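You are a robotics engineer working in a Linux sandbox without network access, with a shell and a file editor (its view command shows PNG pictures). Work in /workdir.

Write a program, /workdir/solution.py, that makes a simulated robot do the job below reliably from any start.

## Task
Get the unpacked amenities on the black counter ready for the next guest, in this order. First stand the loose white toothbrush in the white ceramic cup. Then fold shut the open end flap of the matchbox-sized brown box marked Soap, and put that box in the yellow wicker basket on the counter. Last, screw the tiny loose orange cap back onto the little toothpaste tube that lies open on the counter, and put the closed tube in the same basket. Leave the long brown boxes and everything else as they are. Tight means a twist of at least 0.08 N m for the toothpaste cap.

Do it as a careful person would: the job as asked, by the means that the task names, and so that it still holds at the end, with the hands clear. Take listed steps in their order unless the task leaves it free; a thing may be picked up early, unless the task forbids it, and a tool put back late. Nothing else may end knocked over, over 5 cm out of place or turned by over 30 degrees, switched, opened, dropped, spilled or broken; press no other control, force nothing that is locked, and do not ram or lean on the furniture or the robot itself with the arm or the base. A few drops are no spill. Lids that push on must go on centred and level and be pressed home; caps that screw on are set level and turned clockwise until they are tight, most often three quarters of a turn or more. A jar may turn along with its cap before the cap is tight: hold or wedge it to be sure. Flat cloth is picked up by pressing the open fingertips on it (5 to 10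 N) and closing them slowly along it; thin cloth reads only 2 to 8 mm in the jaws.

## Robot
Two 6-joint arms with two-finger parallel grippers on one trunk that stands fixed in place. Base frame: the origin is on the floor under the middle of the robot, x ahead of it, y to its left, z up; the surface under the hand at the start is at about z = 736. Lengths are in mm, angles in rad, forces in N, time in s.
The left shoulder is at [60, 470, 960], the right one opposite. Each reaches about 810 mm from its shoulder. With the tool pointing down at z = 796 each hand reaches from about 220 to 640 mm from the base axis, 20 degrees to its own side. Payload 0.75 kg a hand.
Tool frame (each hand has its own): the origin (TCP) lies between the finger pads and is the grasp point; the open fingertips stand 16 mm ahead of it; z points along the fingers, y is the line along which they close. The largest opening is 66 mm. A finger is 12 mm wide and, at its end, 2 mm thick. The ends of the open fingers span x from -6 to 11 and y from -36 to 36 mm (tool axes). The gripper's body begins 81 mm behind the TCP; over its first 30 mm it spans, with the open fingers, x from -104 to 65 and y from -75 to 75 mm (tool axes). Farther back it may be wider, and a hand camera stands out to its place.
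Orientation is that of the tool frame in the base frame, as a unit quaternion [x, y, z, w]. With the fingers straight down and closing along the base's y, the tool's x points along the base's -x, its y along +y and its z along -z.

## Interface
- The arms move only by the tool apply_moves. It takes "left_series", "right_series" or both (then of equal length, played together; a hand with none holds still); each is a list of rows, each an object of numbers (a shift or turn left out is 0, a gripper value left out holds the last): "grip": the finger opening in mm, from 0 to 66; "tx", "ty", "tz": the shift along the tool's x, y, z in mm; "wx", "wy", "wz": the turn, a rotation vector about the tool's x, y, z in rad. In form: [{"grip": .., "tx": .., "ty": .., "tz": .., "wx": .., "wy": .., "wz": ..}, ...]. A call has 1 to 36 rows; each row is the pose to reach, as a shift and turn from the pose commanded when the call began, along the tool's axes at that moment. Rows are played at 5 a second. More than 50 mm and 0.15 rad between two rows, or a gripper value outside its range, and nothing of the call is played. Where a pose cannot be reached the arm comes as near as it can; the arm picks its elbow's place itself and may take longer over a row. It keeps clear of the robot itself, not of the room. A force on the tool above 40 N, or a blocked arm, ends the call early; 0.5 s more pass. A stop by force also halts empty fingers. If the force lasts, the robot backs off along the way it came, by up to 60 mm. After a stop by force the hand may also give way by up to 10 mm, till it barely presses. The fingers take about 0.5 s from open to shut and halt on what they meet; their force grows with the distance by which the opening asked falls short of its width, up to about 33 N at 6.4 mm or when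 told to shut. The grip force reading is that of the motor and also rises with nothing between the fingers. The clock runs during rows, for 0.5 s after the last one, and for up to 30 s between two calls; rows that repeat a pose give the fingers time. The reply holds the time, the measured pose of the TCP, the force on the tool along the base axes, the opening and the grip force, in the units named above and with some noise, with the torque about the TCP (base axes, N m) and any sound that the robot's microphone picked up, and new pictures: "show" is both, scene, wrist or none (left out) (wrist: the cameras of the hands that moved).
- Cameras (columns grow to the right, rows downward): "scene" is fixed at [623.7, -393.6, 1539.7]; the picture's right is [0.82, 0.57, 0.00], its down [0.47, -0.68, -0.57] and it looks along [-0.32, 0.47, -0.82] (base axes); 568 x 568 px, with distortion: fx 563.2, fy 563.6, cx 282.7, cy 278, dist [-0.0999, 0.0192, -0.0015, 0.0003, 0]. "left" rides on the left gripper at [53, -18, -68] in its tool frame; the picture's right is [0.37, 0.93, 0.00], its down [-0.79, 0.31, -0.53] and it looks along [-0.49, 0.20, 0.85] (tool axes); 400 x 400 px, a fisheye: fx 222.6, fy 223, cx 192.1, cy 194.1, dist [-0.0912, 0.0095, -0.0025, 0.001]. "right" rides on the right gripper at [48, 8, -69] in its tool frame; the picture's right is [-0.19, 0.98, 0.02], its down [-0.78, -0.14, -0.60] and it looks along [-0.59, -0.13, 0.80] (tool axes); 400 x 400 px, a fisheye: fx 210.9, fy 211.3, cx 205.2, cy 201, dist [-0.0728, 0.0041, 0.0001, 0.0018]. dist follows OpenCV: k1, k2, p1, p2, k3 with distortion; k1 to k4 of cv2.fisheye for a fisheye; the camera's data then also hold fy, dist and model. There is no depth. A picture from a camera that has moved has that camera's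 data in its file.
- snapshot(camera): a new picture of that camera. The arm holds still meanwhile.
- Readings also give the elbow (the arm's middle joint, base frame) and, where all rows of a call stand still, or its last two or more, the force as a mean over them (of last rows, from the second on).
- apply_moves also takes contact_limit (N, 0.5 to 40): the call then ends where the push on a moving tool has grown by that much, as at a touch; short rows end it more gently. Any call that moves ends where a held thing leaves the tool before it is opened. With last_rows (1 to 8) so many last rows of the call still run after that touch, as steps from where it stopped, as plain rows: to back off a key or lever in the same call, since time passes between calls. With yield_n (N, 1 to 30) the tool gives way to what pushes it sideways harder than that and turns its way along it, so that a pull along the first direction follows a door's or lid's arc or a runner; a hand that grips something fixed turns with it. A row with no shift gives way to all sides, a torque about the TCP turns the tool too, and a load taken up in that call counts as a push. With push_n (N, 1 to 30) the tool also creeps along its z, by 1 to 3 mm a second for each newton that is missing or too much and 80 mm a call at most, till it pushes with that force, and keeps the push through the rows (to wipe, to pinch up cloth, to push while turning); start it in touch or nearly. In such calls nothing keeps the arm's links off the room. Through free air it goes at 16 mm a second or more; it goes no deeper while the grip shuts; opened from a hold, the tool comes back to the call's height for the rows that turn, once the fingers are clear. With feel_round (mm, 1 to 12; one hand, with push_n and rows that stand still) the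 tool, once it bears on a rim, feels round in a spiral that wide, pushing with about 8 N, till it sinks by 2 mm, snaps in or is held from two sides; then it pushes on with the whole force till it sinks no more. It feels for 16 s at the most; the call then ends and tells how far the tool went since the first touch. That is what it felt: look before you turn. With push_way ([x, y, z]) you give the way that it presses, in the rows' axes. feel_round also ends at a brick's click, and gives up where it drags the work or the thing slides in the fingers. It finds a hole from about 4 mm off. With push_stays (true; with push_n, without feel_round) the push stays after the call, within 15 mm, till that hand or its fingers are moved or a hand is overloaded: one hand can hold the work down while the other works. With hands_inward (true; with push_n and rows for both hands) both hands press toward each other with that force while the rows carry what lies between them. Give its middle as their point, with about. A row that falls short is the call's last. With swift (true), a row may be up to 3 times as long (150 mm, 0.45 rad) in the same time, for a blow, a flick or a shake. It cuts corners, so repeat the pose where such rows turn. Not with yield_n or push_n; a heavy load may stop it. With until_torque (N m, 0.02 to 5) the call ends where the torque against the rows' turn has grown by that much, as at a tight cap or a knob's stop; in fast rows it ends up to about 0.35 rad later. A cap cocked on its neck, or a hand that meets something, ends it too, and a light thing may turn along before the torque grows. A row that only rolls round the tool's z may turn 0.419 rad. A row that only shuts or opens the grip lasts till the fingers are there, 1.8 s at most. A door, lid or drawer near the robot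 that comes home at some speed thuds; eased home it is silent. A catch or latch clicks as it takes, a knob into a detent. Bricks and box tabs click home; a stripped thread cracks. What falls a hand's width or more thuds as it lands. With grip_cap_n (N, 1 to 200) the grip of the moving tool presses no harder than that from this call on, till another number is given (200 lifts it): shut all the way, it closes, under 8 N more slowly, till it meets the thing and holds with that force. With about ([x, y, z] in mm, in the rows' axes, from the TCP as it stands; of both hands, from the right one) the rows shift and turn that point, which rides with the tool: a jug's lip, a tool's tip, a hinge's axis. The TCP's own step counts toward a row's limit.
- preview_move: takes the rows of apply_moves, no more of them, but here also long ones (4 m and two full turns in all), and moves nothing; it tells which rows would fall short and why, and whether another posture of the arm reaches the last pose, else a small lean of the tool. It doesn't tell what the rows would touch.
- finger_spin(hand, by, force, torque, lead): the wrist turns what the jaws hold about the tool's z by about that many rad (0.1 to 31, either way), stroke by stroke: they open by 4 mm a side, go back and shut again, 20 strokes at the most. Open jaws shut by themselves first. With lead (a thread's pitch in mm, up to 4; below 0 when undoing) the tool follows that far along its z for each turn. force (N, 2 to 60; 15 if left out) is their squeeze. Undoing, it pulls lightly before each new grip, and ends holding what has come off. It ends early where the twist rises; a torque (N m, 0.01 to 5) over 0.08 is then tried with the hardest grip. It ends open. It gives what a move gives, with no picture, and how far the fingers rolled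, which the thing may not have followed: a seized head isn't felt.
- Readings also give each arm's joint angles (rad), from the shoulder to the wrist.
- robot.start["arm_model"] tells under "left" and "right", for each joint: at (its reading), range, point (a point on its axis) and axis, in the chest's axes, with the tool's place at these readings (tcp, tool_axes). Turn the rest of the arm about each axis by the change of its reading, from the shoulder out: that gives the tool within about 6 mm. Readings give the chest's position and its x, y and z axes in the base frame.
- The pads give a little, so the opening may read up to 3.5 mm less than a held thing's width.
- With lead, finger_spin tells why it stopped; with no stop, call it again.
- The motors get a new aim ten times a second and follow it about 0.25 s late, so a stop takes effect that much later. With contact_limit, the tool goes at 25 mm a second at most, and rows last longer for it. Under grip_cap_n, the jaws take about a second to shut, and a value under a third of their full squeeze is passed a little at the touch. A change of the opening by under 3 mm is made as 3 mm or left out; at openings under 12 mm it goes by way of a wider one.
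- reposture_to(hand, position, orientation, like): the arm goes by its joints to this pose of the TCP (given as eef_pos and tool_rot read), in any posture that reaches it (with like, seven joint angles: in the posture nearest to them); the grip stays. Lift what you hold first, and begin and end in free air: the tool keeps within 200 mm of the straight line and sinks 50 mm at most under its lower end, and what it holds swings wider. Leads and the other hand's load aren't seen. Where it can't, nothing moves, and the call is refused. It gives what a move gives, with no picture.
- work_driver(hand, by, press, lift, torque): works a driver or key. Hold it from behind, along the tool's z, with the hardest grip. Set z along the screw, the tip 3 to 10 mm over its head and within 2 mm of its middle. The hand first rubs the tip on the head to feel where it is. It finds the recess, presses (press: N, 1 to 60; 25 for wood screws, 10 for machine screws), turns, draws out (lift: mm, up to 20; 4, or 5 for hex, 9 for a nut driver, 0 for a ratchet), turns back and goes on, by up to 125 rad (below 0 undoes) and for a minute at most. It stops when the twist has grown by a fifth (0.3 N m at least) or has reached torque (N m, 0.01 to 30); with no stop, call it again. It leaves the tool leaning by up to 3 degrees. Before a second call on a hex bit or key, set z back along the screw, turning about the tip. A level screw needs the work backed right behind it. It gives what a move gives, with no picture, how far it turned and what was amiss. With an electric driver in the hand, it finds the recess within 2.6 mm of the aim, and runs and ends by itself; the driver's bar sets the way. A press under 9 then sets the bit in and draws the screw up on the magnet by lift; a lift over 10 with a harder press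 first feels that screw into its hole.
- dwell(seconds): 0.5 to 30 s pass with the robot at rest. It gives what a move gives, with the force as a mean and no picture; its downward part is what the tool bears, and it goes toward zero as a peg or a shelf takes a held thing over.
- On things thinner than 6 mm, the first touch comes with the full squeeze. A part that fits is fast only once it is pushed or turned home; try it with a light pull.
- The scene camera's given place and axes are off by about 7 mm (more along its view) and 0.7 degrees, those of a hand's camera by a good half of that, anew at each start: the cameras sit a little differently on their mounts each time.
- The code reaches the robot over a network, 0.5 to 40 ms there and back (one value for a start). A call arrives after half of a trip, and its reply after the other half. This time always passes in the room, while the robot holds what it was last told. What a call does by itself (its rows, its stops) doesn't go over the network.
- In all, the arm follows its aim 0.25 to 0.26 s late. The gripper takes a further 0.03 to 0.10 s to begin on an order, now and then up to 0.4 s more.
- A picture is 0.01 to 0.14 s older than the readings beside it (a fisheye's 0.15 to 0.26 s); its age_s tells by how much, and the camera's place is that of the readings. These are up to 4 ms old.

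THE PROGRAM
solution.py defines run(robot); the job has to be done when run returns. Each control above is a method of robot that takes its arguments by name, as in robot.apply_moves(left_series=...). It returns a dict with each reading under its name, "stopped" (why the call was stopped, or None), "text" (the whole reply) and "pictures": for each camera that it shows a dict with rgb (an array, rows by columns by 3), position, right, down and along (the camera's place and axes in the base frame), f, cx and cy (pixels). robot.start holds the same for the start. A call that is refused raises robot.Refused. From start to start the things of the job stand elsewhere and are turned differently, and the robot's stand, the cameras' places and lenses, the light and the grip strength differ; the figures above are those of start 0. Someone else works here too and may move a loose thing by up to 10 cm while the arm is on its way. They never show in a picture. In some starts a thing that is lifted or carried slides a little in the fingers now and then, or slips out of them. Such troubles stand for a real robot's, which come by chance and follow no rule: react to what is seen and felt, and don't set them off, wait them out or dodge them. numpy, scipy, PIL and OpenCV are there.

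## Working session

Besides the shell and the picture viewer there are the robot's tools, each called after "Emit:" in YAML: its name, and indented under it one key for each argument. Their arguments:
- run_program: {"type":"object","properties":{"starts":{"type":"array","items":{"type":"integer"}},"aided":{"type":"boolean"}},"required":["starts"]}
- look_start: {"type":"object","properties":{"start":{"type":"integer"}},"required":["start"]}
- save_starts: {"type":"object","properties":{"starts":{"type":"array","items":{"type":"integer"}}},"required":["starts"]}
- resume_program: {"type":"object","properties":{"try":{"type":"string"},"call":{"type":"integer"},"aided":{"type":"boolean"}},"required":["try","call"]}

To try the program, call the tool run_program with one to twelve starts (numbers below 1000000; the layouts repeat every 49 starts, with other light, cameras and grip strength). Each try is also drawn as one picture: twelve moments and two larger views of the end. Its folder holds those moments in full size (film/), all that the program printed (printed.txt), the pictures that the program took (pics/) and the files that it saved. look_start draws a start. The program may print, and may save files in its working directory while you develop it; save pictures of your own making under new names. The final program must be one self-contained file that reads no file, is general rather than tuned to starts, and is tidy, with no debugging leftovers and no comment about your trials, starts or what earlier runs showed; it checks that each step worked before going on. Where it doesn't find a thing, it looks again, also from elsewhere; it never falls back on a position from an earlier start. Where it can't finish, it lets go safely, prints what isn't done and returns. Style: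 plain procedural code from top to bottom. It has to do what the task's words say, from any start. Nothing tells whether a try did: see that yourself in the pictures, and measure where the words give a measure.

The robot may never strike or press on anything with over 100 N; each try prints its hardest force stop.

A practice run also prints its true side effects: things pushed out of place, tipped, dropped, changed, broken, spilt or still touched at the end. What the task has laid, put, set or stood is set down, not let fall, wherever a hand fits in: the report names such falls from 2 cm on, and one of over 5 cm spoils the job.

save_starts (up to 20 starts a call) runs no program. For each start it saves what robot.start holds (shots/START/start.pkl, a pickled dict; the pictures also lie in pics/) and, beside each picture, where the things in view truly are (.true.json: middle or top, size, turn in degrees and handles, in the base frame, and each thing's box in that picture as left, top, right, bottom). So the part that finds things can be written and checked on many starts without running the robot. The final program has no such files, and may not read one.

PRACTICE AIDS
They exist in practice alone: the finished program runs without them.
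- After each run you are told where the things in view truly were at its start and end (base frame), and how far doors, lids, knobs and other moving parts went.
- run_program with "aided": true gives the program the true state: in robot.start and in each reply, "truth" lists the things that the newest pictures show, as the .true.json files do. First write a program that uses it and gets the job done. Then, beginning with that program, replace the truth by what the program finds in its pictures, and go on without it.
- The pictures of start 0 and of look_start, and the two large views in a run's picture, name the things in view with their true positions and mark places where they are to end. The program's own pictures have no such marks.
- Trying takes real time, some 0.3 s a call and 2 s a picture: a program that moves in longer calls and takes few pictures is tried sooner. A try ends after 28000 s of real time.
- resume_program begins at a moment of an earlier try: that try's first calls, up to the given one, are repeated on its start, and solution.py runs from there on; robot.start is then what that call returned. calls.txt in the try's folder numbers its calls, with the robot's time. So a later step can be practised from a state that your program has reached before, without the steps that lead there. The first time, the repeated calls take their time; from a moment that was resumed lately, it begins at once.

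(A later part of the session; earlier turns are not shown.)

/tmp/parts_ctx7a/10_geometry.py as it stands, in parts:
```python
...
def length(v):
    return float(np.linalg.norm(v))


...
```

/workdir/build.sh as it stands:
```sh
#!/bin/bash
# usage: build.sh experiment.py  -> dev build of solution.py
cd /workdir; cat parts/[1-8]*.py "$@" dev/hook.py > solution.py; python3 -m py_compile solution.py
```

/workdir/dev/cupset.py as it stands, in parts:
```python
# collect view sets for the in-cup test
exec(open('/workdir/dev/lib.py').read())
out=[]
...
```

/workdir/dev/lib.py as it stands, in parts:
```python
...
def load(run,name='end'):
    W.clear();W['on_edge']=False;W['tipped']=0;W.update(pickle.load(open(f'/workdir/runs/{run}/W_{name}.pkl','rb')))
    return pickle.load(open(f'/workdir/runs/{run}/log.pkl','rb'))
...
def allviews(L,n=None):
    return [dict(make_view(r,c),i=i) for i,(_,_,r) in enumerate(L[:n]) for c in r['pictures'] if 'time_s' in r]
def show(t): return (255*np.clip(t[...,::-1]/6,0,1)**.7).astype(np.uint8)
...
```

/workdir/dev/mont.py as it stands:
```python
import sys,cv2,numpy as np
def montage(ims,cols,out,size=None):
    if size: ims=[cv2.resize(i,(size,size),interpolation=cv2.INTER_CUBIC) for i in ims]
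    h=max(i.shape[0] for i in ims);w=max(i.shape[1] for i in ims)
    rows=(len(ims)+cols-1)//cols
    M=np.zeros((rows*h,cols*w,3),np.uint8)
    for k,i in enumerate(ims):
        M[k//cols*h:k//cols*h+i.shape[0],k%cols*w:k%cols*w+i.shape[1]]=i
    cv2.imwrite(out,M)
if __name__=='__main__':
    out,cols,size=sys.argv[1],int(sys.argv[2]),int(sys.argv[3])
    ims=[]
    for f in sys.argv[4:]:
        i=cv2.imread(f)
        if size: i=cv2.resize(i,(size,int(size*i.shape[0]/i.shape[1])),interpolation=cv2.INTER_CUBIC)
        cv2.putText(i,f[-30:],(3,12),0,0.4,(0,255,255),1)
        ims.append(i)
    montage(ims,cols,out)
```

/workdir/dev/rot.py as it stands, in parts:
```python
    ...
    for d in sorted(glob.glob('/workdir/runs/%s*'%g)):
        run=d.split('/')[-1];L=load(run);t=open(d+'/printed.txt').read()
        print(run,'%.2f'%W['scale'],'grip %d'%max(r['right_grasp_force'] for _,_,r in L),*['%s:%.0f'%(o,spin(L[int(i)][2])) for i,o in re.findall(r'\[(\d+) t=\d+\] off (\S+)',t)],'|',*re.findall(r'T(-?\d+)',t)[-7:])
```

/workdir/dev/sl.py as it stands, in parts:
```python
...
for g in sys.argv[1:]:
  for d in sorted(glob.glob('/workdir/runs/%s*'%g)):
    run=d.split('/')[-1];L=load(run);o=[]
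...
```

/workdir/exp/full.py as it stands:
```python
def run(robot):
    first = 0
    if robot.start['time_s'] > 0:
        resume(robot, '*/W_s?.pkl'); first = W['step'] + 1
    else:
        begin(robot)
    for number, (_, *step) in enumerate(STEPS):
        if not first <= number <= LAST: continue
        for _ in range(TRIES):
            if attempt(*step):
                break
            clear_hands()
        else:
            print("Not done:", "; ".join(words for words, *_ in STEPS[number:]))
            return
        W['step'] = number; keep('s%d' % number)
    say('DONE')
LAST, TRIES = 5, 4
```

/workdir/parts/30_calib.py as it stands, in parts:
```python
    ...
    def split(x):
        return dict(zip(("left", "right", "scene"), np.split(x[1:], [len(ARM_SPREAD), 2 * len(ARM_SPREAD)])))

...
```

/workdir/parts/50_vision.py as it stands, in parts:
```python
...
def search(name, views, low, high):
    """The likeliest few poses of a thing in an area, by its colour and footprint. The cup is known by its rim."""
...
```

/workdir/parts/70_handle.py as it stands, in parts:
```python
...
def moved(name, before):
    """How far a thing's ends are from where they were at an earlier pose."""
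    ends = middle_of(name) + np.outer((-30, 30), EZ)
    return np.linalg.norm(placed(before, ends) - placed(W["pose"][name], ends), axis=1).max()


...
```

Emit:
run_program:
  starts: [20,21]

```text
start 20: the program ran to its end; ended at 427 s after 195 calls; force stops 0; side effects: none; picture: runs/053_start20/film.png
truly, at the start (base frame, mm): toothbrush middle [414.0, -102.0, 733.0], turned 28.0 degrees; toothbrush cup top [571.0, -116.0, 732.0], turned -98.0 degrees; right end flap middle [337.0, 169.0, 751.0], turned to 164.6 degrees (shut 0.0, open 165.0); soap box middle [336.0, 198.0, 734.0], turned -87.0 degrees; counter basket middle [551.0, 150.0, 761.0], turned -150.0 degrees; toothpaste tube middle [353.0, 5.0, 733.0], turned 5.0 degrees; toothpaste cap middle [321.0, -24.0, 732.0], turned -25.0 degrees; soap bar middle [336.0, 198.0, 733.0], turned -87.0 degrees; shampoo bottle cap middle [574.0, 296.0, 794.0], turned -66.0 degrees; toothbrush cup middle [571.0, -116.0, 776.0], turned -98.0 degrees; lotion bottle cap middle [561.0, 423.0, 794.0], turned -112.0 degrees; body wash bottle cap middle [599.0, 366.0, 794.0], turned -48.0 degrees; small shampoo bottle middle [574.0, 296.0, 762.0], turned -66.0 degrees; small lotion bottle middle [561.0, 423.0, 762.0], turned -112.0 degrees
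truly, at the end (base frame, mm): toothbrush middle [582.0, -105.0, 814.0], turned 54.0 degrees; toothbrush cup top [571.0, -116.0, 732.0], turned -98.0 degrees; right end flap middle [509.0, 156.0, 741.0], turned to -0.0 degrees (shut 0.0, open 165.0); soap box middle [531.0, 168.0, 741.0], turned -151.0 degrees; counter basket middle [551.0, 150.0, 761.0], turned -150.0 degrees; toothpaste tube middle [540.0, 119.0, 740.0], turned 76.0 degrees; shampoo bottle cap middle [574.0, 296.0, 794.0], turned -66.0 degrees; small shampoo bottle middle [574.0, 296.0, 762.0], turned -66.0 degrees; lotion bottle cap middle [561.0, 423.0, 794.0], turned -112.0 degrees; toothbrush cup middle [571.0, -116.0, 776.0], turned -98.0 degrees; body wash bottle cap middle [599.0, 366.0, 794.0], turned -48.0 degrees; small steel bin middle [620.0, -375.0, 815.0], turned -85.0 degrees; small lotion bottle middle [561.0, 423.0, 762.0], turned -112.0 degrees; toothpaste cap middle [571.0, 111.0, 740.0], turned 76.0 degrees; small body wash bottle middle [599.0, 366.0, 762.0], turned -48.0 degrees; comb box middle [655.0, -143.0, 732.0], turned 84.0 degrees
truly, parts that move: right end flap turns from 0 (shut) to 165 (open) degrees: 164.6 at the start, -0 to 164.6 on the way, -0 at the end; spray bottle trigger turns from 0 (shut) to 20 (open) degrees: -0 at the start, -0 to -0 on the way, -0 at the end; left end flap turns from 0 (shut) to 165 (open) degrees: -0 at the start, -0 to -0 on the way, -0 at the end; left end flap turns from 0 (shut) to 165 (open) degrees: -0 at the start, -0 to -0 on the way, -0 at the end; left end flap turns from 0 (shut) to 165 (open) degrees: -0 at the start, -0 to -0 on the way, -0 at the end; right end flap turns from 0 (shut) to 165 (open) degrees: -0 at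 the start, -0 to -0 on the way, -0 at the end; right end flap turns from 0 (shut) to 165 (open) degrees: -0 at the start, -0 to -0 on the way, -0 at the end; right end flap turns from 0 (shut) to 165 (open) degrees: -0 at the start, -0 to -0 on the way, -0 at the end
The toothbrush stands in the cup; the shut soap box and the closed tube lie in the basket.

start 21: the program ran to its end; ended at 455 s after 210 calls; force stops 0; side effects: none; picture: runs/053_start21/film.png
truly, at the start (base frame, mm): toothbrush middle [430.0, -170.0, 744.0], turned 14.0 degrees; toothbrush cup top [630.0, -200.0, 744.0], turned -81.0 degrees; right end flap middle [378.0, 99.0, 761.0], turned to 143.0 degrees (shut 0.0, open 165.0); soap box middle [380.0, 130.0, 746.0], turned -93.0 degrees; counter basket middle [578.0, 25.0, 773.0], turned 27.0 degrees; toothpaste tube middle [414.0, -61.0, 745.0], turned 4.0 degrees; toothpaste cap middle [379.0, -76.0, 743.0], turned -97.0 degrees; left end flap middle [381.0, 155.0, 745.0], turned to -0.0 degrees (shut 0.0, open 165.0); toothbrush cup middle [630.0, -200.0, 788.0], turned -81.0 degrees
truly, at the end (base frame, mm): toothbrush middle [645.0, -194.0, 826.0], turned 1.0 degrees; toothbrush cup top [630.0, -200.0, 744.0], turned -81.0 degrees; soap box middle [546.0, 32.0, 753.0], turned -150.0 degrees; counter basket middle [578.0, 25.0, 773.0], turned 27.0 degrees; toothpaste tube middle [582.0, -2.0, 752.0], turned -49.0 degrees; body wash bottle cap middle [648.0, 302.0, 806.0], turned -33.0 degrees; toothbrush cup middle [630.0, -200.0, 788.0], turned -81.0 degrees; shampoo bottle cap middle [657.0, 243.0, 806.0], turned -78.0 degrees; lotion bottle cap middle [645.0, 364.0, 806.0], turned -17.0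 degrees; small body wash bottle middle [648.0, 302.0, 774.0], turned -33.0 degrees; left end flap middle [568.0, 44.0, 752.0], turned to -0.0 degrees (shut 0.0, open 165.0); small shampoo bottle middle [657.0, 243.0, 774.0], turned -78.0 degrees; toothpaste cap middle [558.0, -23.0, 752.0], turned -49.0 degrees; small lotion bottle middle [645.0, 364.0, 774.0], turned -17.0 degrees
truly, parts that move: right end flap turns from 0 (shut) to 165 (open) degrees: 143 at the start, -0 to 143 on the way, -0 at the end; left end flap turns from 0 (shut) to 165 (open) degrees: -0 at the start, -0 to -0 on the way, -0 at the end; right end flap turns from 0 (shut) to 165 (open) degrees: 143 at the start, 143 to 143 on the way, 143 at the end; left end flap turns from 0 (shut) to 165 (open) degrees: -0 at the start, -0 to -0 on the way, -0 at the end; left end flap turns from 0 (shut) to 165 (open) degrees: -0 at the start, -0 to -0 on the way, -0 at the end; right end flap turns from 0 (shut) to 165 (open) degrees: -0 at the start, -0 to -0 on the way, -0 at the end; spray bottle trigger turns from 0 (shut) to 20 (open) degrees: -0 at the start, -0 to -0 on the way, -0 at the end; right cabinet door turns from 0 (shut) to 100 (open) degrees: 0 at the start, 0 to 0 on the way, 0 at the end
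The toothbrush stands in the cup; the shut soap box and the closed tube lie in the basket.
```

View /workdir/runs/053_start21/film.png

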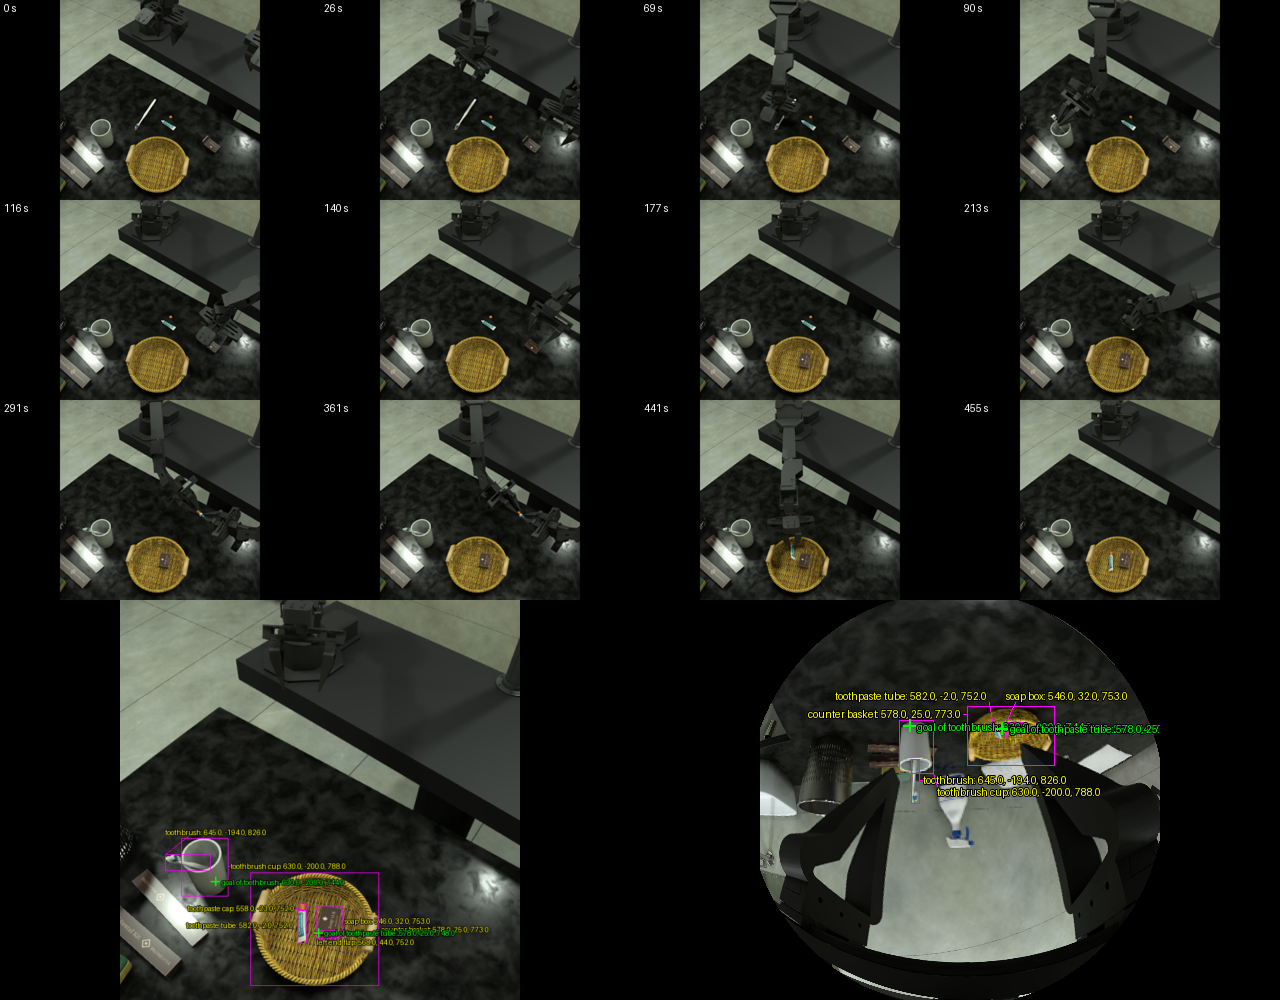

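```bash
cd /workdir && cp solution.py /tmp/final_v1.py && ./build.sh exp/full.py && rm -f runs/0[0-2]*/log.pkl && df -h . | tail -1
```

```text
/dev/vda        252G   25G   57G  31% /
```

Emit:
run_program:
  starts: [22,23,24,25,26,27,28,29,30,31]
  aided: true

```text
start 22: the program ran to its end; ended at 424 s after 200 calls; force stops 0; side effects: none; picture: runs/054_start22/film.png
truly, at the start (base frame, mm): toothbrush middle [357.0, -219.0, 749.0], turned 73.0 degrees; toothbrush cup top [576.0, -197.0, 749.0], turned -93.0 degrees; right end flap middle [323.0, 95.0, 763.0], turned to 122.3 degrees (shut 0.0, open 165.0); soap box middle [316.0, 128.0, 751.0], turned -79.0 degrees; counter basket middle [509.0, 28.0, 778.0], turned -31.0 degrees; toothpaste tube middle [348.0, -73.0, 749.0], turned 4.0 degrees; left end flap middle [312.0, 153.0, 750.0], turned to -0.0 degrees (shut 0.0, open 165.0); shampoo bottle cap middle [585.0, 207.0, 811.0], turned -87.0 degrees; body wash bottle cap middle [591.0, 283.0, 811.0], turned -60.0 degrees; small shampoo bottle middle [585.0, 207.0, 779.0], turned -87.0 degrees; lotion bottle cap middle [576.0, 335.0, 811.0], turned -114.0 degrees; toothpaste cap middle [322.0, -108.0, 748.0], turned -141.0 degrees; small body wash bottle middle [591.0, 283.0, 779.0], turned -60.0 degrees; small lotion bottle middle [576.0, 335.0, 779.0], turned -114.0 degrees; toothbrush cup middle [576.0, -197.0, 793.0], turned -93.0 degrees; small steel bin middle [559.0, -452.0, 832.0], turned -45.0 degrees
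truly, at the end (base frame, mm): toothbrush middle [583.0, -183.0, 829.0], turned 63.0 degrees; toothbrush cup top [576.0, -197.0, 749.0], turned -93.0 degrees; soap box middle [478.0, 34.0, 758.0], turned -106.0 degrees; counter basket middle [509.0, 28.0, 778.0], turned -31.0 degrees; toothpaste tube middle [534.0, 36.0, 756.0], turned 76.0 degrees; shampoo bottle cap middle [585.0, 207.0, 811.0], turned -87.0 degrees; lotion bottle cap middle [576.0, 335.0, 811.0], turned -114.0 degrees; body wash bottle cap middle [591.0, 283.0, 811.0], turned -60.0 degrees; toothbrush cup middle [576.0, -197.0, 793.0], turned -93.0 degrees; left end flap middle [485.0, 59.0, 757.0], turned to -0.0 degrees (shut 0.0, open 165.0); small shampoo bottle middle [585.0, 207.0, 779.0], turned -87.0 degrees; small lotion bottle middle [576.0, 335.0, 779.0], turned -114.0 degrees; small body wash bottle middle [591.0, 283.0, 779.0], turned -60.0 degrees; small steel bin middle [556.0, -456.0, 832.0], turned -43.0 degrees; toothpaste cap middle [564.0, 29.0, 756.0], turned 76.0 degrees; comb box middle [662.0, -236.0, 748.0], turned 93.0 degrees
truly, parts that move: right end flap turns from 0 (shut) to 165 (open) degrees: 122.3 at the start, -0 to 122.3 on the way, -0 at the end; left end flap turns from 0 (shut) to 165 (open) degrees: -0 at the start, -0 to -0 on the way, -0 at the end; left end flap turns from 0 (shut) to 165 (open) degrees: -0 at the start, -0 to -0 on the way, -0 at the end; left end flap turns from 0 (shut) to 165 (open) degrees: -0 at the start, -0 to -0 on the way, -0 at the end; right end flap turns from 0 (shut) to 165 (open) degrees: 122.3 at the start, 122.3 to 122.3 on the way, 122.3 at the end; right end flap turns from 0 (shut) to 165 (open) degrees: -0 at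 the start, -0 to -0 on the way, -0 at the end; right end flap turns from 0 (shut) to 165 (open) degrees: -0 at the start, -0 to -0 on the way, -0 at the end; left end flap turns from 0 (shut) to 165 (open) degrees: -0 at the start, -0 to -0 on the way, -0 at the end

start 23: the program ran to its end; ended at 479 s after 220 calls; force stops 0; side effects: none; picture: runs/054_start23/film.png
truly, at the start (base frame, mm): toothbrush middle [403.0, -250.0, 746.0], turned -167.0 degrees; toothbrush cup top [602.0, -284.0, 746.0], turned -110.0 degrees; right end flap middle [395.0, 51.0, 759.0], turned to 115.4 degrees (shut 0.0, open 165.0); soap box middle [386.0, 84.0, 748.0], turned -75.0 degrees; counter basket middle [562.0, -31.0, 775.0], turned -76.0 degrees; toothpaste tube middle [400.0, -114.0, 746.0], turned -2.0 degrees; toothpaste cap middle [357.0, -133.0, 745.0], turned -72.0 degrees; shampoo bottle cap middle [663.0, 142.0, 808.0], turned -67.0 degrees; toothbrush cup middle [602.0, -284.0, 790.0], turned -110.0 degrees; small shampoo bottle middle [663.0, 142.0, 776.0], turned -67.0 degrees; body wash bottle cap middle [680.0, 199.0, 808.0], turned -22.0 degrees; small body wash bottle middle [680.0, 199.0, 776.0], turned -22.0 degrees; lotion bottle cap middle [672.0, 282.0, 808.0], turned -65.0 degrees
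truly, at the end (base frame, mm): toothbrush middle [617.0, -288.0, 827.0], turned -1.0 degrees; toothbrush cup top [602.0, -284.0, 746.0], turned -110.0 degrees; right end flap middle [531.0, -17.0, 754.0], turned to -0.0 degrees (shut 0.0, open 165.0); soap box middle [553.0, -4.0, 755.0], turned -151.0 degrees; counter basket middle [562.0, -31.0, 775.0], turned -76.0 degrees; toothpaste tube middle [577.0, -67.0, 753.0], turned -39.0 degrees; toothbrush cup middle [602.0, -284.0, 790.0], turned -110.0 degrees; toothpaste cap middle [558.0, -90.0, 753.0], turned -39.0 degrees; lotion bottle cap middle [672.0, 282.0, 808.0], turned -65.0 degrees; shampoo bottle cap middle [663.0, 142.0, 808.0], turned -67.0 degrees; body wash bottle cap middle [680.0, 199.0, 808.0], turned -22.0 degrees; small lotion bottle middle [672.0, 282.0, 776.0], turned -65.0 degrees; small shampoo bottle middle [663.0, 142.0, 776.0], turned -67.0 degrees; small body wash bottle middle [680.0, 199.0, 776.0], turned -22.0 degrees
truly, parts that move: right end flap turns from 0 (shut) to 165 (open) degrees: 115.4 at the start, -0 to 115.4 on the way, -0 at the end; left end flap turns from 0 (shut) to 165 (open) degrees: -0 at the start, -0 to -0 on the way, -0 at the end; left end flap turns from 0 (shut) to 165 (open) degrees: -0 at the start, -0 to -0 on the way, -0 at the end; left end flap turns from 0 (shut) to 165 (open) degrees: -0 at the start, -0 to -0 on the way, -0 at the end; right end flap turns from 0 (shut) to 165 (open) degrees: 115.4 at the start, 115.4 to 115.4 on the way, 115.4 at the end; right end flap turns from 0 (shut) to 165 (open) degrees: -0 at the start, -0 to -0 on the way, -0 at the end; spray bottle trigger turns from 0 (shut) to 20 (open) degrees: -0 at the start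, -0 to -0 on the way, -0 at the end; right end flap turns from 0 (shut) to 165 (open) degrees: -0 at the start, -0 to -0 on the way, -0 at the end

start 24: the program ran to its end; ended at 401 s after 187 calls; force stops 0; side effects: none; picture: runs/054_start24/film.png
truly, at the start (base frame, mm): toothbrush middle [402.0, -153.0, 746.0], turned 10.0 degrees; toothbrush cup top [642.0, -197.0, 746.0], turned -97.0 degrees; right end flap middle [399.0, 103.0, 759.0], turned to 114.5 degrees (shut 0.0, open 165.0); soap box middle [391.0, 136.0, 748.0], turned -77.0 degrees; counter basket middle [609.0, 74.0, 775.0], turned 101.0 degrees; toothpaste tube middle [412.0, -56.0, 746.0], turned 3.0 degrees; left end flap middle [385.0, 160.0, 747.0], turned to -0.0 degrees (shut 0.0, open 165.0); toothpaste cap middle [381.0, -87.0, 745.0], turned -137.0 degrees; shampoo bottle cap middle [654.0, 235.0, 808.0], turned -121.0 degrees; small shampoo bottle middle [654.0, 235.0, 776.0], turned -121.0 degrees; body wash bottle cap middle [667.0, 298.0, 808.0], turned -47.0 degrees; small body wash bottle middle [667.0, 298.0, 776.0], turned -47.0 degrees; lotion bottle cap middle [656.0, 361.0, 808.0], turned -57.0 degrees
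truly, at the end (base frame, mm): toothbrush middle [657.0, -198.0, 826.0], turned -6.0 degrees; toothbrush cup top [642.0, -197.0, 746.0], turned -97.0 degrees; soap box middle [587.0, 92.0, 755.0], turned -151.0 degrees; counter basket middle [609.0, 74.0, 775.0], turned 101.0 degrees; toothpaste tube middle [636.0, 83.0, 753.0], turned 31.0 degrees; shampoo bottle cap middle [654.0, 235.0, 808.0], turned -121.0 degrees; toothbrush cup middle [642.0, -197.0, 790.0], turned -97.0 degrees; body wash bottle cap middle [667.0, 298.0, 808.0], turned -47.0 degrees; lotion bottle cap middle [656.0, 361.0, 808.0], turned -57.0 degrees; small shampoo bottle middle [654.0, 235.0, 776.0], turned -121.0 degrees; left end flap middle [609.0, 104.0, 754.0], turned to -0.0 degrees (shut 0.0, open 165.0); small body wash bottle middle [667.0, 298.0, 776.0], turned -47.0 degrees; top drawer middle [475.0, -300.0, 600.0], slid to 0.0 (shut 0.0, open 380.0); small lotion bottle middle [656.0, 361.0, 776.0], turned -57.0 degrees
truly, parts that move: right end flap turns from 0 (shut) to 165 (open) degrees: 114.5 at the start, -0 to 114.5 on the way, -0 at the end; left end flap turns from 0 (shut) to 165 (open) degrees: -0 at the start, -0 to -0 on the way, -0 at the end; right end flap turns from 0 (shut) to 165 (open) degrees: 114.5 at the start, 114.5 to 114.5 on the way, 114.5 at the end; left end flap turns from 0 (shut) to 165 (open) degrees: -0 at the start, -0 to -0 on the way, -0 at the end; left end flap turns from 0 (shut) to 165 (open) degrees: -0 at the start, -0 to -0 on the way, -0 at the end; right end flap turns from 0 (shut) to 165 (open) degrees: -0 at the start, -0 to -0 on the way, -0 at the end; top drawer slides from 0 (shut) to 380 (open) mm: 0 at the start, 0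 to 0 on the way, 0 at the end; spray bottle trigger turns from 0 (shut) to 20 (open) degrees: -0 at the start, -0 to -0 on the way, -0 at the end

start 25: the program ran to its end; ended at 393 s after 183 calls; force stops 0; side effects: none; picture: runs/054_start25/film.png
truly, at the start (base frame, mm): toothbrush middle [355.0, -149.0, 747.0], turned -6.0 degrees; toothbrush cup top [616.0, -237.0, 747.0], turned -81.0 degrees; right end flap middle [410.0, 93.0, 760.0], turned to 115.1 degrees (shut 0.0, open 165.0); soap box middle [402.0, 126.0, 749.0], turned -76.0 degrees; counter basket middle [569.0, 22.0, 776.0], turned -23.0 degrees; toothpaste tube middle [403.0, -71.0, 747.0], turned -4.0 degrees; toothpaste cap middle [371.0, -96.0, 746.0], turned -136.0 degrees; toothbrush cup middle [616.0, -237.0, 791.0], turned -81.0 degrees; shampoo bottle cap middle [672.0, 173.0, 809.0], turned -79.0 degrees
truly, at the end (base frame, mm): toothbrush middle [631.0, -241.0, 826.0], turned -14.0 degrees; toothbrush cup top [616.0, -237.0, 747.0], turned -81.0 degrees; right end flap middle [544.0, 23.0, 755.0], turned to -0.0 degrees (shut 0.0, open 165.0); soap box middle [556.0, 45.0, 756.0], turned -118.0 degrees; counter basket middle [569.0, 22.0, 776.0], turned -23.0 degrees; toothpaste tube middle [537.0, -9.0, 754.0], turned 32.0 degrees; toothbrush cup middle [616.0, -237.0, 791.0], turned -81.0 degrees; toothpaste cap middle [553.0, -34.0, 754.0], turned -148.0 degrees; top drawer middle [432.0, -321.0, 601.0], slid to 0.0 (shut 0.0, open 380.0); shampoo bottle cap middle [672.0, 173.0, 809.0], turned -79.0 degrees; lotion bottle cap middle [682.0, 318.0, 809.0], turned -55.0 degrees; body wash bottle cap middle [689.0, 251.0, 809.0],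 turned -39.0 degrees; small steel bin middle [604.0, -513.0, 831.0], turned -93.0 degrees
truly, parts that move: right end flap turns from 0 (shut) to 165 (open) degrees: 115.1 at the start, -0 to 115.1 on the way, -0 at the end; left end flap turns from 0 (shut) to 165 (open) degrees: -0 at the start, -0 to -0 on the way, -0 at the end; left end flap turns from 0 (shut) to 165 (open) degrees: -0 at the start, -0 to -0 on the way, -0 at the end; left end flap turns from 0 (shut) to 165 (open) degrees: -0 at the start, -0 to -0 on the way, -0 at the end; top drawer slides from 0 (shut) to 380 (open) mm: 0 at the start, 0 to 0 on the way, 0 at the end; right end flap turns from 0 (shut) to 165 (open) degrees: 115.1 at the start, 115.1 to 115.1 on the way, 115.1 at the end; right end flap turns from 0 (shut) to 165 (open) degrees: -0 at the start, -0 to -0 on the way, -0 at the end; middle drawer slides from 0 (shut) to 380 (open) mm: 0 at the start, 0 to 0 on the way, 0 at the end

start 26: the program ran to its end; ended at 460 s after 206 calls; force stops 0; side effects: none; picture: runs/054_start26/film.png
truly, at the start (base frame, mm): toothbrush middle [358.0, -88.0, 743.0], turned -170.0 degrees; toothbrush cup top [595.0, -166.0, 743.0], turned -87.0 degrees; right end flap middle [360.0, 155.0, 756.0], turned to 111.6 degrees (shut 0.0, open 165.0); soap box middle [366.0, 189.0, 745.0], turned -101.0 degrees; counter basket middle [570.0, 136.0, 772.0], turned 108.0 degrees; toothpaste tube middle [385.0, -18.0, 744.0], turned 3.0 degrees; toothpaste cap middle [347.0, -39.0, 743.0], turned -100.0 degrees; toothbrush cup middle [595.0, -166.0, 787.0], turned -87.0 degrees; shampoo bottle cap middle [629.0, 272.0, 805.0], turned -135.0 degrees; small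 shampoo bottle middle [629.0, 272.0, 773.0], turned -135.0 degrees; body wash bottle cap middle [644.0, 328.0, 805.0], turned -49.0 degrees
truly, at the end (base frame, mm): toothbrush middle [605.0, -154.0, 825.0], turned 56.0 degrees; toothbrush cup top [595.0, -166.0, 743.0], turned -87.0 degrees; right end flap middle [572.0, 143.0, 751.0], turned to -0.0 degrees (shut 0.0, open 165.0); soap box middle [560.0, 165.0, 752.0], turned -60.0 degrees; counter basket middle [570.0, 136.0, 772.0], turned 108.0 degrees; toothpaste tube middle [561.0, 107.0, 751.0], turned 91.0 degrees; left end flap middle [547.0, 187.0, 751.0], turned to -0.0 degrees (shut 0.0, open 165.0); toothbrush cup middle [595.0, -166.0, 787.0], turned -87.0 degrees; shampoo bottle cap middle [629.0, 272.0, 805.0], turned -135.0 degrees; lotion bottle cap middle [625.0, 381.0, 805.0], turned -104.0 degrees; body wash bottle cap middle [644.0, 328.0, 805.0], turned -49.0 degrees; small shampoo bottle middle [629.0, 272.0, 773.0], turned -135.0 degrees; toothpaste cap middle [594.0, 107.0, 751.0], turned 91.0 degrees; small steel bin middle [633.0, -410.0, 821.0], turned -87.0 degrees; small lotion bottle middle [625.0, 381.0, 773.0], turned -104.0 degrees; small body wash bottle middle [644.0, 328.0, 773.0], turned -49.0 degrees
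truly, parts that move: right end flap turns from 0 (shut) to 165 (open) degrees: 111.6 at the start, -0 to 111.6 on the way, -0 at the end; right end flap turns from 0 (shut) to 165 (open) degrees: 111.6 at the start, 111.6 to 111.6 on the way, 111.6 at the end; right end flap turns from 0 (shut) to 165 (open) degrees: -0 at the start, -0 to -0 on the way, -0 at the end; left end flap turns from 0 (shut) to 165 (open) degrees: -0 at the start, -0 to -0 on the way, -0 at the end; middle drawer slides from 0 (shut) to 380 (open) mm: 0 at the start, 0 to 0 on the way, 0 at the end; left end flap turns from 0 (shut) to 165 (open) degrees: -0 at the start, -0 to -0 on the way, -0 at the end; left end flap turns from 0 (shut) to 165 (open) degrees: -0 at the start, -0 to -0 on the way, -0 at the end; spray bottle trigger turns from 0 (shut) to 20 (open) degrees: -0 at the start, -0 to -0 on the way, -0 at the end

start 27: the program ran to its end; ended at 495 s after 229 calls; force stops 0; side effects: none; picture: runs/054_start27/film.png
truly, at the start (base frame, mm): toothbrush middle [329.0, -230.0, 738.0], turned -15.0 degrees; toothbrush cup top [526.0, -310.0, 738.0], turned -114.0 degrees; right end flap middle [343.0, 36.0, 752.0], turned to 115.4 degrees (shut 0.0, open 165.0); soap box middle [347.0, 69.0, 740.0], turned -96.0 degrees; counter basket middle [554.0, -46.0, 767.0], turned -112.0 degrees; toothpaste tube middle [346.0, -134.0, 739.0], turned -7.0 degrees; toothpaste cap middle [314.0, -155.0, 738.0], turned -99.0 degrees; toothbrush cup middle [526.0, -310.0, 782.0], turned -114.0 degrees; shampoo bottle cap middle [643.0, 109.0, 800.0], turned -81.0 degrees; body wash bottle cap middle [653.0, 162.0, 800.0], turned -139.0 degrees;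 small shampoo bottle middle [643.0, 109.0, 768.0], turned -81.0 degrees; lotion bottle cap middle [651.0, 222.0, 800.0], turned -50.0 degrees; small body wash bottle middle [653.0, 162.0, 768.0], turned -139.0 degrees; comb box middle [622.0, -346.0, 738.0], turned 81.0 degrees; small lotion bottle middle [651.0, 222.0, 768.0], turned -50.0 degrees; small steel bin middle [525.0, -561.0, 814.0], turned -97.0 degrees
truly, at the end (base frame, mm): toothbrush middle [542.0, -310.0, 820.0], turned -14.0 degrees; toothbrush cup top [526.0, -310.0, 738.0], turned -114.0 degrees; soap box middle [535.0, -62.0, 747.0], turned 151.0 degrees; counter basket middle [554.0, -46.0, 767.0], turned -112.0 degrees; toothpaste tube middle [539.0, -22.0, 746.0], turned 54.0 degrees; toothbrush cup middle [526.0, -310.0, 782.0], turned -114.0 degrees; left end flap middle [557.0, -75.0, 747.0], turned to -0.0 degrees (shut 0.0, open 165.0); lotion bottle cap middle [651.0, 222.0, 800.0], turned -50.0 degrees; toothpaste cap middle [565.0, -40.0, 746.0], turned 54.0 degrees; body wash bottle cap middle [653.0, 162.0, 800.0], turned -139.0 degrees; comb box middle [622.0, -346.0, 738.0], turned 81.0 degrees; shampoo bottle cap middle [643.0, 109.0, 800.0], turned -81.0 degrees; small lotion bottle middle [651.0, 222.0, 768.0], turned -50.0 degrees; small steel bin middle [525.0, -561.0, 814.0], turned -97.0 degrees; small body wash bottle middle [653.0, 162.0, 768.0], turned -139.0 degrees; small shampoo bottle middle [643.0, 109.0, 768.0], turned -81.0 degrees
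truly, parts that move: right end flap turns from 0 (shut) to 165 (open) degrees: 115.4 at the start, -0 to 115.4 on the way, -0 at the end; right end flap turns from 0 (shut) to 165 (open) degrees: 115.4 at the start, 115.4 to 115.4 on the way, 115.4 at the end; right end flap turns from 0 (shut) to 165 (open) degrees: -0 at the start, -0 to -0 on the way, -0 at the end; left end flap turns from 0 (shut) to 165 (open) degrees: -0 at the start, -0 to -0 on the way, -0 at the end; left end flap turns from 0 (shut) to 165 (open) degrees: -0 at the start, -0 to -0 on the way, -0 at the end; left end flap turns from 0 (shut) to 165 (open) degrees: -0 at the start, -0 to -0 on the way, -0 at the end; spray bottle trigger turns from 0 (shut) to 20 (open) degrees: -0 at the start, -0 to -0 on the way, -0 at the end; right end flap turns from 0 (shut) to 165 (open) degrees: -0 at the start, -0 to -0 on the way, -0 at the end

start 28: the program ran to its end; ended at 411 s after 189 calls; force stops 0; side effects: none; picture: runs/054_start28/film.png
truly, at the start (base frame, mm): toothbrush middle [400.0, -165.0, 750.0], turned -165.0 degrees; right end flap middle [324.0, 115.0, 768.0], turned to 158.9 degrees (shut 0.0, open 165.0); soap box middle [335.0, 143.0, 752.0], turned -110.0 degrees; counter basket middle [536.0, 18.0, 779.0], turned -173.0 degrees; toothpaste tube middle [336.0, -72.0, 751.0], turned -3.0 degrees; toothpaste cap middle [299.0, -94.0, 750.0], turned -126.0 degrees; shampoo bottle cap middle [610.0, 180.0, 812.0], turned -79.0 degrees; small shampoo bottle middle [610.0, 180.0, 780.0], turned -79.0 degrees; body wash bottle cap middle [633.0, 239.0, 812.0], turned -81.0 degrees; toothbrush cup middle [547.0, -241.0, 794.0], turned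 -100.0 degrees; lotion bottle cap middle [616.0, 313.0, 812.0], turned -43.0 degrees; small body wash bottle middle [633.0, 239.0, 780.0], turned -81.0 degrees; small lotion bottle middle [616.0, 313.0, 780.0], turned -43.0 degrees
truly, at the end (base frame, mm): toothbrush middle [558.0, -252.0, 832.0], turned -34.0 degrees; toothbrush cup top [547.0, -241.0, 750.0], turned -100.0 degrees; soap box middle [511.0, 26.0, 759.0], turned 75.0 degrees; counter basket middle [536.0, 18.0, 779.0], turned -173.0 degrees; toothpaste tube middle [559.0, 25.0, 758.0], turned 31.0 degrees; toothbrush cup middle [547.0, -241.0, 794.0], turned -100.0 degrees; shampoo bottle cap middle [610.0, 180.0, 812.0], turned -79.0 degrees; lotion bottle cap middle [616.0, 313.0, 812.0], turned -43.0 degrees; small steel bin middle [544.0, -486.0, 836.0], turned -93.0 degrees; body wash bottle cap middle [633.0, 239.0, 812.0], turned -81.0 degrees; small shampoo bottle middle [610.0, 180.0, 780.0], turned -79.0 degrees; small lotion bottle middle [616.0, 313.0, 780.0], turned -43.0 degrees; small body wash bottle middle [633.0, 239.0, 780.0], turned -81.0 degrees; left end flap middle [504.0, 2.0, 758.0], turned to -0.0 degrees (shut 0.0, open 165.0); comb box middle [630.0, -261.0, 750.0], turned 91.0 degrees; right end flap middle [632.0, -357.0, 749.0], turned to -0.0 degrees (shut 0.0, open 165.0)
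truly, parts that move: right end flap turns from 0 (shut) to 165 (open) degrees: 158.9 at the start, -0 to 158.9 on the way, -0 at the end; right end flap turns from 0 (shut) to 165 (open) degrees: 158.9 at the start, 158.9 to 158.9 on the way, 158.9 at the end; left end flap turns from 0 (shut) to 165 (open) degrees: -0 at the start, -0 to -0 on the way, -0 at the end; right end flap turns from 0 (shut) to 165 (open) degrees: -0 at the start, -0 to -0 on the way, -0 at the end; left end flap turns from 0 (shut) to 165 (open) degrees: -0 at the start, -0 to -0 on the way, -0 at the end; left end flap turns from 0 (shut) to 165 (open) degrees: -0 at the start, -0 to -0 on the way, -0 at the end; right end flap turns from 0 (shut) to 165 (open) degrees: -0 at the start, -0 to -0 on the way, -0 at the end; spray bottle trigger turns from 0 (shut) to 20 (open) degrees: -0 at the start, -0 to -0 on the way, -0 at the end

start 29: the program ran to its end; ended at 425 s after 196 calls; force stops 0; side effects: none; picture: runs/054_start29/film.png
truly, at the start (base frame, mm): toothbrush middle [488.0, -139.0, 741.0], turned 178.0 degrees; toothbrush cup top [636.0, -212.0, 741.0], turned -98.0 degrees; right end flap middle [399.0, 104.0, 759.0], turned to 152.9 degrees (shut 0.0, open 165.0); soap box middle [402.0, 134.0, 743.0], turned -95.0 degrees; counter basket middle [602.0, 27.0, 770.0], turned -121.0 degrees; toothpaste tube middle [417.0, -78.0, 741.0], turned 1.0 degrees; toothpaste cap middle [383.0, -103.0, 740.0], turned -60.0 degrees; left end flap middle [404.0, 160.0, 742.0], turned to -0.0 degrees (shut 0.0, open 165.0); toothbrush cup middle [636.0, -212.0, 785.0], turned -98.0 degrees; shampoo bottle cap middle [663.0, 191.0, 803.0],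 turned -55.0 degrees; body wash bottle cap middle [678.0, 253.0, 803.0], turned -30.0 degrees
truly, at the end (base frame, mm): toothbrush middle [645.0, -200.0, 821.0], turned 55.0 degrees; toothbrush cup top [636.0, -212.0, 741.0], turned -98.0 degrees; right end flap middle [566.0, 26.0, 749.0], turned to -0.0 degrees (shut 0.0, open 165.0); soap box middle [580.0, 47.0, 750.0], turned -123.0 degrees; counter basket middle [601.0, 26.0, 770.0], turned -120.0 degrees; toothpaste tube middle [582.0, 6.0, 748.0], turned -47.0 degrees; toothbrush cup middle [636.0, -212.0, 785.0], turned -98.0 degrees; lotion bottle cap middle [657.0, 316.0, 803.0], turned -66.0 degrees; shampoo bottle cap middle [663.0, 191.0, 803.0], turned -55.0 degrees; body wash bottle cap middle [678.0, 253.0, 803.0], turned -30.0 degrees; left end flap middle [594.0, 69.0, 749.0], turned to -0.0 degrees (shut 0.0, open 165.0); small lotion bottle middle [657.0, 316.0, 771.0], turned -66.0 degrees; toothpaste cap middle [560.0, -15.0, 748.0], turned -47.0 degrees; small shampoo bottle middle [663.0, 191.0, 771.0], turned -55.0 degrees; small body wash bottle middle [678.0, 253.0, 771.0], turned -30.0 degrees
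truly, parts that move: right end flap turns from 0 (shut) to 165 (open) degrees: 152.9 at the start, -0 to 152.9 on the way, -0 at the end; left end flap turns from 0 (shut) to 165 (open) degrees: -0 at the start, -0 to -0 on the way, -0 at the end; left end flap turns from 0 (shut) to 165 (open) degrees: -0 at the start, -0 to -0 on the way, -0 at the end; left end flap turns from 0 (shut) to 165 (open) degrees: -0 at the start, -0 to -0 on the way, -0 at the end; right end flap turns from 0 (shut) to 165 (open) degrees: 152.9 at the start, 152.9 to 152.9 on the way, 152.9 at the end; right end flap turns from 0 (shut) to 165 (open) degrees: -0 at the start, -0 to -0 on the way, -0 at the end; spray bottle trigger turns from 0 (shut) to 20 (open) degrees: -0 at the start, -0 to -0 on the way, -0 at the end; right cabinet door turns from 0 (shut) to 100 (open) degrees: 0 at the start, 0 to 0 on the way, 0 at the end

start 30: the program ran to its end; ended at 445 s after 205 calls; force stops 0; side effects: none; picture: runs/054_start30/film.png
truly, at the start (base frame, mm): toothbrush middle [392.0, -128.0, 743.0], turned 8.0 degrees; toothbrush cup top [631.0, -188.0, 743.0], turned -88.0 degrees; right end flap middle [400.0, 121.0, 755.0], turned to 109.5 degrees (shut 0.0, open 165.0); soap box middle [402.0, 155.0, 745.0], turned -94.0 degrees; counter basket middle [580.0, 42.0, 772.0], turned -85.0 degrees; toothpaste tube middle [409.0, -45.0, 743.0], turned 1.0 degrees; toothpaste cap middle [378.0, -71.0, 742.0], turned -107.0 degrees; toothbrush cup middle [631.0, -188.0, 787.0], turned -88.0 degrees
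truly, at the end (base frame, mm): toothbrush middle [646.0, -192.0, 824.0], turned -5.0 degrees; toothbrush cup top [631.0, -188.0, 743.0], turned -88.0 degrees; soap box middle [570.0, 70.0, 752.0], turned -152.0 degrees; counter basket middle [580.0, 42.0, 772.0], turned -86.0 degrees; toothpaste tube middle [570.0, 11.0, 750.0], turned 75.0 degrees; toothbrush cup middle [631.0, -188.0, 787.0], turned -88.0 degrees; shampoo bottle cap middle [665.0, 238.0, 805.0], turned -119.0 degrees; lotion bottle cap middle [659.0, 365.0, 805.0], turned -55.0 degrees; body wash bottle cap middle [679.0, 304.0, 805.0], turned -46.0 degrees; small shampoo bottle middle [665.0, 238.0, 773.0], turned -119.0 degrees; small lotion bottle middle [659.0, 365.0, 773.0], turned -55.0 degrees; small body wash bottle middle [679.0, 304.0, 773.0], turned -46.0 degrees
truly, parts that move: right end flap turns from 0 (shut) to 165 (open) degrees: 109.5 at the start, -0 to 109.5 on the way, -0 at the end; left end flap turns from 0 (shut) to 165 (open) degrees: -0 at the start, -0 to -0 on the way, -0 at the end; left end flap turns from 0 (shut) to 165 (open) degrees: -0 at the start, -0 to -0 on the way, -0 at the end; left end flap turns from 0 (shut) to 165 (open) degrees: -0 at the start, -0 to -0 on the way, -0 at the end; right end flap turns from 0 (shut) to 165 (open) degrees: 109.5 at the start, 109.5 to 109.5 on the way, 109.5 at the end; right end flap turns from 0 (shut) to 165 (open) degrees: -0 at the start, -0 to -0 on the way, -0 at the end; spray bottle trigger turns from 0 (shut) to 20 (open) degrees: -0 at the start, -0 to -0 on the way, -0 at the end; left end flap turns from 0 (shut) to 165 (open) degrees: -0 at the start, -0 to -0 on the way, -0 at the end

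start 31: the program ran to its end; ended at 389 s after 183 calls; force stops 0; side effects: none; picture: runs/054_start31/film.png
truly, at the start (base frame, mm): toothbrush middle [431.0, -136.0, 732.0], turned 15.0 degrees; toothbrush cup top [620.0, -178.0, 732.0], turned -78.0 degrees; right end flap middle [358.0, 126.0, 745.0], turned to 113.9 degrees (shut 0.0, open 165.0); soap box middle [352.0, 159.0, 734.0], turned -79.0 degrees; counter basket middle [539.0, 88.0, 761.0], turned 177.0 degrees; toothpaste tube middle [386.0, -42.0, 733.0], turned 5.0 degrees; toothpaste cap middle [350.0, -51.0, 732.0], turned -138.0 degrees; shampoo bottle cap middle [624.0, 238.0, 794.0], turned -46.0 degrees; body wash bottle cap middle [617.0, 318.0, 794.0], turned -69.0 degrees; small shampoo bottle middle [624.0, 238.0, 762.0], turned -46.0 degrees; small body wash bottle middle [617.0, 318.0, 762.0], turned -69.0 degrees; lotion bottle cap middle [610.0, 385.0, 794.0], turned -68.0 degrees; toothbrush cup middle [620.0, -178.0, 776.0], turned -78.0 degrees; small lotion bottle middle [610.0, 385.0, 762.0], turned -68.0 degrees
truly, at the end (base frame, mm): toothbrush middle [635.0, -179.0, 812.0], turned -1.0 degrees; toothbrush cup top [620.0, -178.0, 732.0], turned -78.0 degrees; right end flap middle [501.0, 73.0, 741.0], turned to -0.0 degrees (shut 0.0, open 165.0); soap box middle [509.0, 98.0, 741.0], turned -107.0 degrees; counter basket middle [539.0, 88.0, 761.0], turned 177.0 degrees; toothpaste tube middle [558.0, 105.0, 740.0], turned 16.0 degrees; body wash bottle cap middle [617.0, 318.0, 794.0], turned -69.0 degrees; shampoo bottle cap middle [624.0, 238.0, 794.0], turned -46.0 degrees; lotion bottle cap middle [610.0, 385.0, 794.0],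 turned -68.0 degrees; toothbrush cup middle [620.0, -178.0, 776.0], turned -78.0 degrees; small body wash bottle middle [617.0, 318.0, 762.0], turned -69.0 degrees; small shampoo bottle middle [624.0, 238.0, 762.0], turned -46.0 degrees; toothpaste cap middle [566.0, 74.0, 740.0], turned 16.0 degrees; small lotion bottle middle [610.0, 385.0, 762.0], turned -68.0 degrees; small steel bin middle [651.0, -423.0, 819.0], turned -85.0 degrees
truly, parts that move: right end flap turns from 0 (shut) to 165 (open) degrees: 113.9 at the start, -0 to 113.9 on the way, -0 at the end; left end flap turns from 0 (shut) to 165 (open) degrees: -0 at the start, -0 to -0 on the way, -0 at the end; right end flap turns from 0 (shut) to 165 (open) degrees: 113.9 at the start, 113.9 to 113.9 on the way, 113.9 at the end; right end flap turns from 0 (shut) to 165 (open) degrees: -0 at the start, -0 to -0 on the way, -0 at the end; left end flap turns from 0 (shut) to 165 (open) degrees: -0 at the start, -0 to -0 on the way, -0 at the end; left end flap turns from 0 (shut) to 165 (open) degrees: -0 at the start, -0 to -0 on the way, -0 at the end; right end flap turns from 0 (shut) to 165 (open) degrees: -0 at the start, -0 to -0 on the way, -0 at the end; left end flap turns from 0 (shut) to 165 (open) degrees: -0 at the start, -0 to -0 on the way, -0 at the end
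```

```bash
cd /workdir && cat > dev/r.py <<'EOF'
# r.py prefix: compact result per run from logs
import re,glob,sys
for d in sorted(glob.glob('/workdir/runs/%s*'%sys.argv[1])):
    t=open(d+'/printed.txt',errors='replace').read();o=[]
    for l in t.splitlines():
        l=re.sub(r'\[ +','[',re.sub(r' +',' ',l.strip()))
        if re.search('Trouble|Not done|unseen|Error|DONE|thud|crack',l): o.append(l[:110])
        elif 'pushed' in l: o.append('P'+l.split('pushed ')[1][0]+''.join(l.split('d=')[1:]))
        elif ' off ' in l: o.append('o'+l.split(' off ')[1].split()[0]+'/'+''.join(l.split('d=')[1:]).split(' ')[0]+' T%d'%max(map(int,re.findall(r'T(-?\d+)',l) or [0]))+''.join('s'+x for x in re.findall(r'signs (\d)',l)))
        elif l.startswith('cap') and l!='cap 0 True' or l=='in cup False': o.append(l)
    print(d.split('_start')[-1]+':',' | '.join(o))
EOF
python3 dev/r.py 054
```

```text
22: PF-0.1 62/62 | PT-2.5 63/62 | o-2.7/-3.4 T15s0 | o-4.5/-5.6 T17s0 | o-5.2/-6.0 T25s3 | [200 t=424] DONE
23: in cup False | PT-1.4 62/62 | o-3.1/-2.4 T16s0 | o-4.7/-4.6 T16s0 | o-5.2/-5.9 T27s3 | [220 t=478] DONE
24: PT-2.4 62/62 | o-2.4/-2.9 T20s1 | o-3.9/-4.2 T19s0 | o-5.1/-5.5 T28s3 | [187 t=401] DONE
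25: PT-1.9 63/63 | o-2.5/-1.9 T17s0 | o-4.1/-3.6 T17s0 | o-5.0/-4.5 T24s4 | [183 t=393] DONE
26: in cup False | [60 t=168] Trouble: stopped in row 7 (left hand): the held thing left the tool; the commanded pose is now the  | PT-2.3 62/62 | o-2.5/-3.6 T15s0 | o-4.4/-4.5 T21s1 | o-5.1/-5.4 T30s3 | [206 t=460] DONE
27: PF0.5 61/62 | PT-1.8 62/62 | o-3.4/-2.6 T15s0 | o-5.2/-4.9 T16s0 | o-5.5/-5.7 T31s3 | [229 t=495] DONE
28: PT-1.8 62/62 | o-2.4/-2.2 T17s0 | o-3.9/-4.5 T17s0 | o-5.5/-5.8 T25s3 | [189 t=411] DONE
29: PT-2.3 63/63 | o-3.1/-3.2 T15s0 | o-4.7/-5.4 T19s0 | o-5.0/-4.5 T30s3 | [196 t=425] DONE
30: in cup False | PT-2.6 62/62 | o-3.1/-3.1 T22s1 | o-5.1/-5.3 T19s0 | o-5.7/-5.4 T28s3 | [205 t=445] DONE
31: PT-3.1 63/62 | o-3.2/-3.1 T9s0 | o-4.6/-5.4 T15s0 | o-5.1/-6.7 T29s3 | [183 t=389] DONE
```

```bash
cd /workdir && cat > dev/moved.py <<'EOF'
# moved.py prefix: when did bystanders move
exec(open('/workdir/dev/lib.py').read())
for d in sorted(glob.glob('/workdir/runs/%s*'%sys.argv[1])):
    L=pickle.load(open(d+'/log.pkl','rb'));last={};o=[]
    for i,(_,k,r) in enumerate(L):
        if not r['pictures']: continue
        names=[t['name'] for t in r.get('truth',[]) if 'centre' in t]
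        for t in r.get('truth',[]):
            n=t['name']
            if 'centre' in t and names.count(n)==1 and not any(w in n for w in ('flap','soap b','toothpaste')) and n!='toothbrush':
                if n in last and length(np.subtract(t['centre'],last[n][1]))>1.5: o.append('%s %d-%d %s'%(n,last[n][0],i,np.subtract(t['centre'],last[n][1]).astype(int)))
                last[n]=i,t['centre']
    if o: print(d.split('/')[-1],o)
EOF
python3 dev/moved.py 054; python3 dev/moved.py 04[457]
```

```text
054_start22 ['small steel bin 26-33 [-3 -4  0]']
047_start15 ['counter basket 240-246 [-6 -3  0]']
047_start61 ['counter basket 60-66 [0 3 0]']
```

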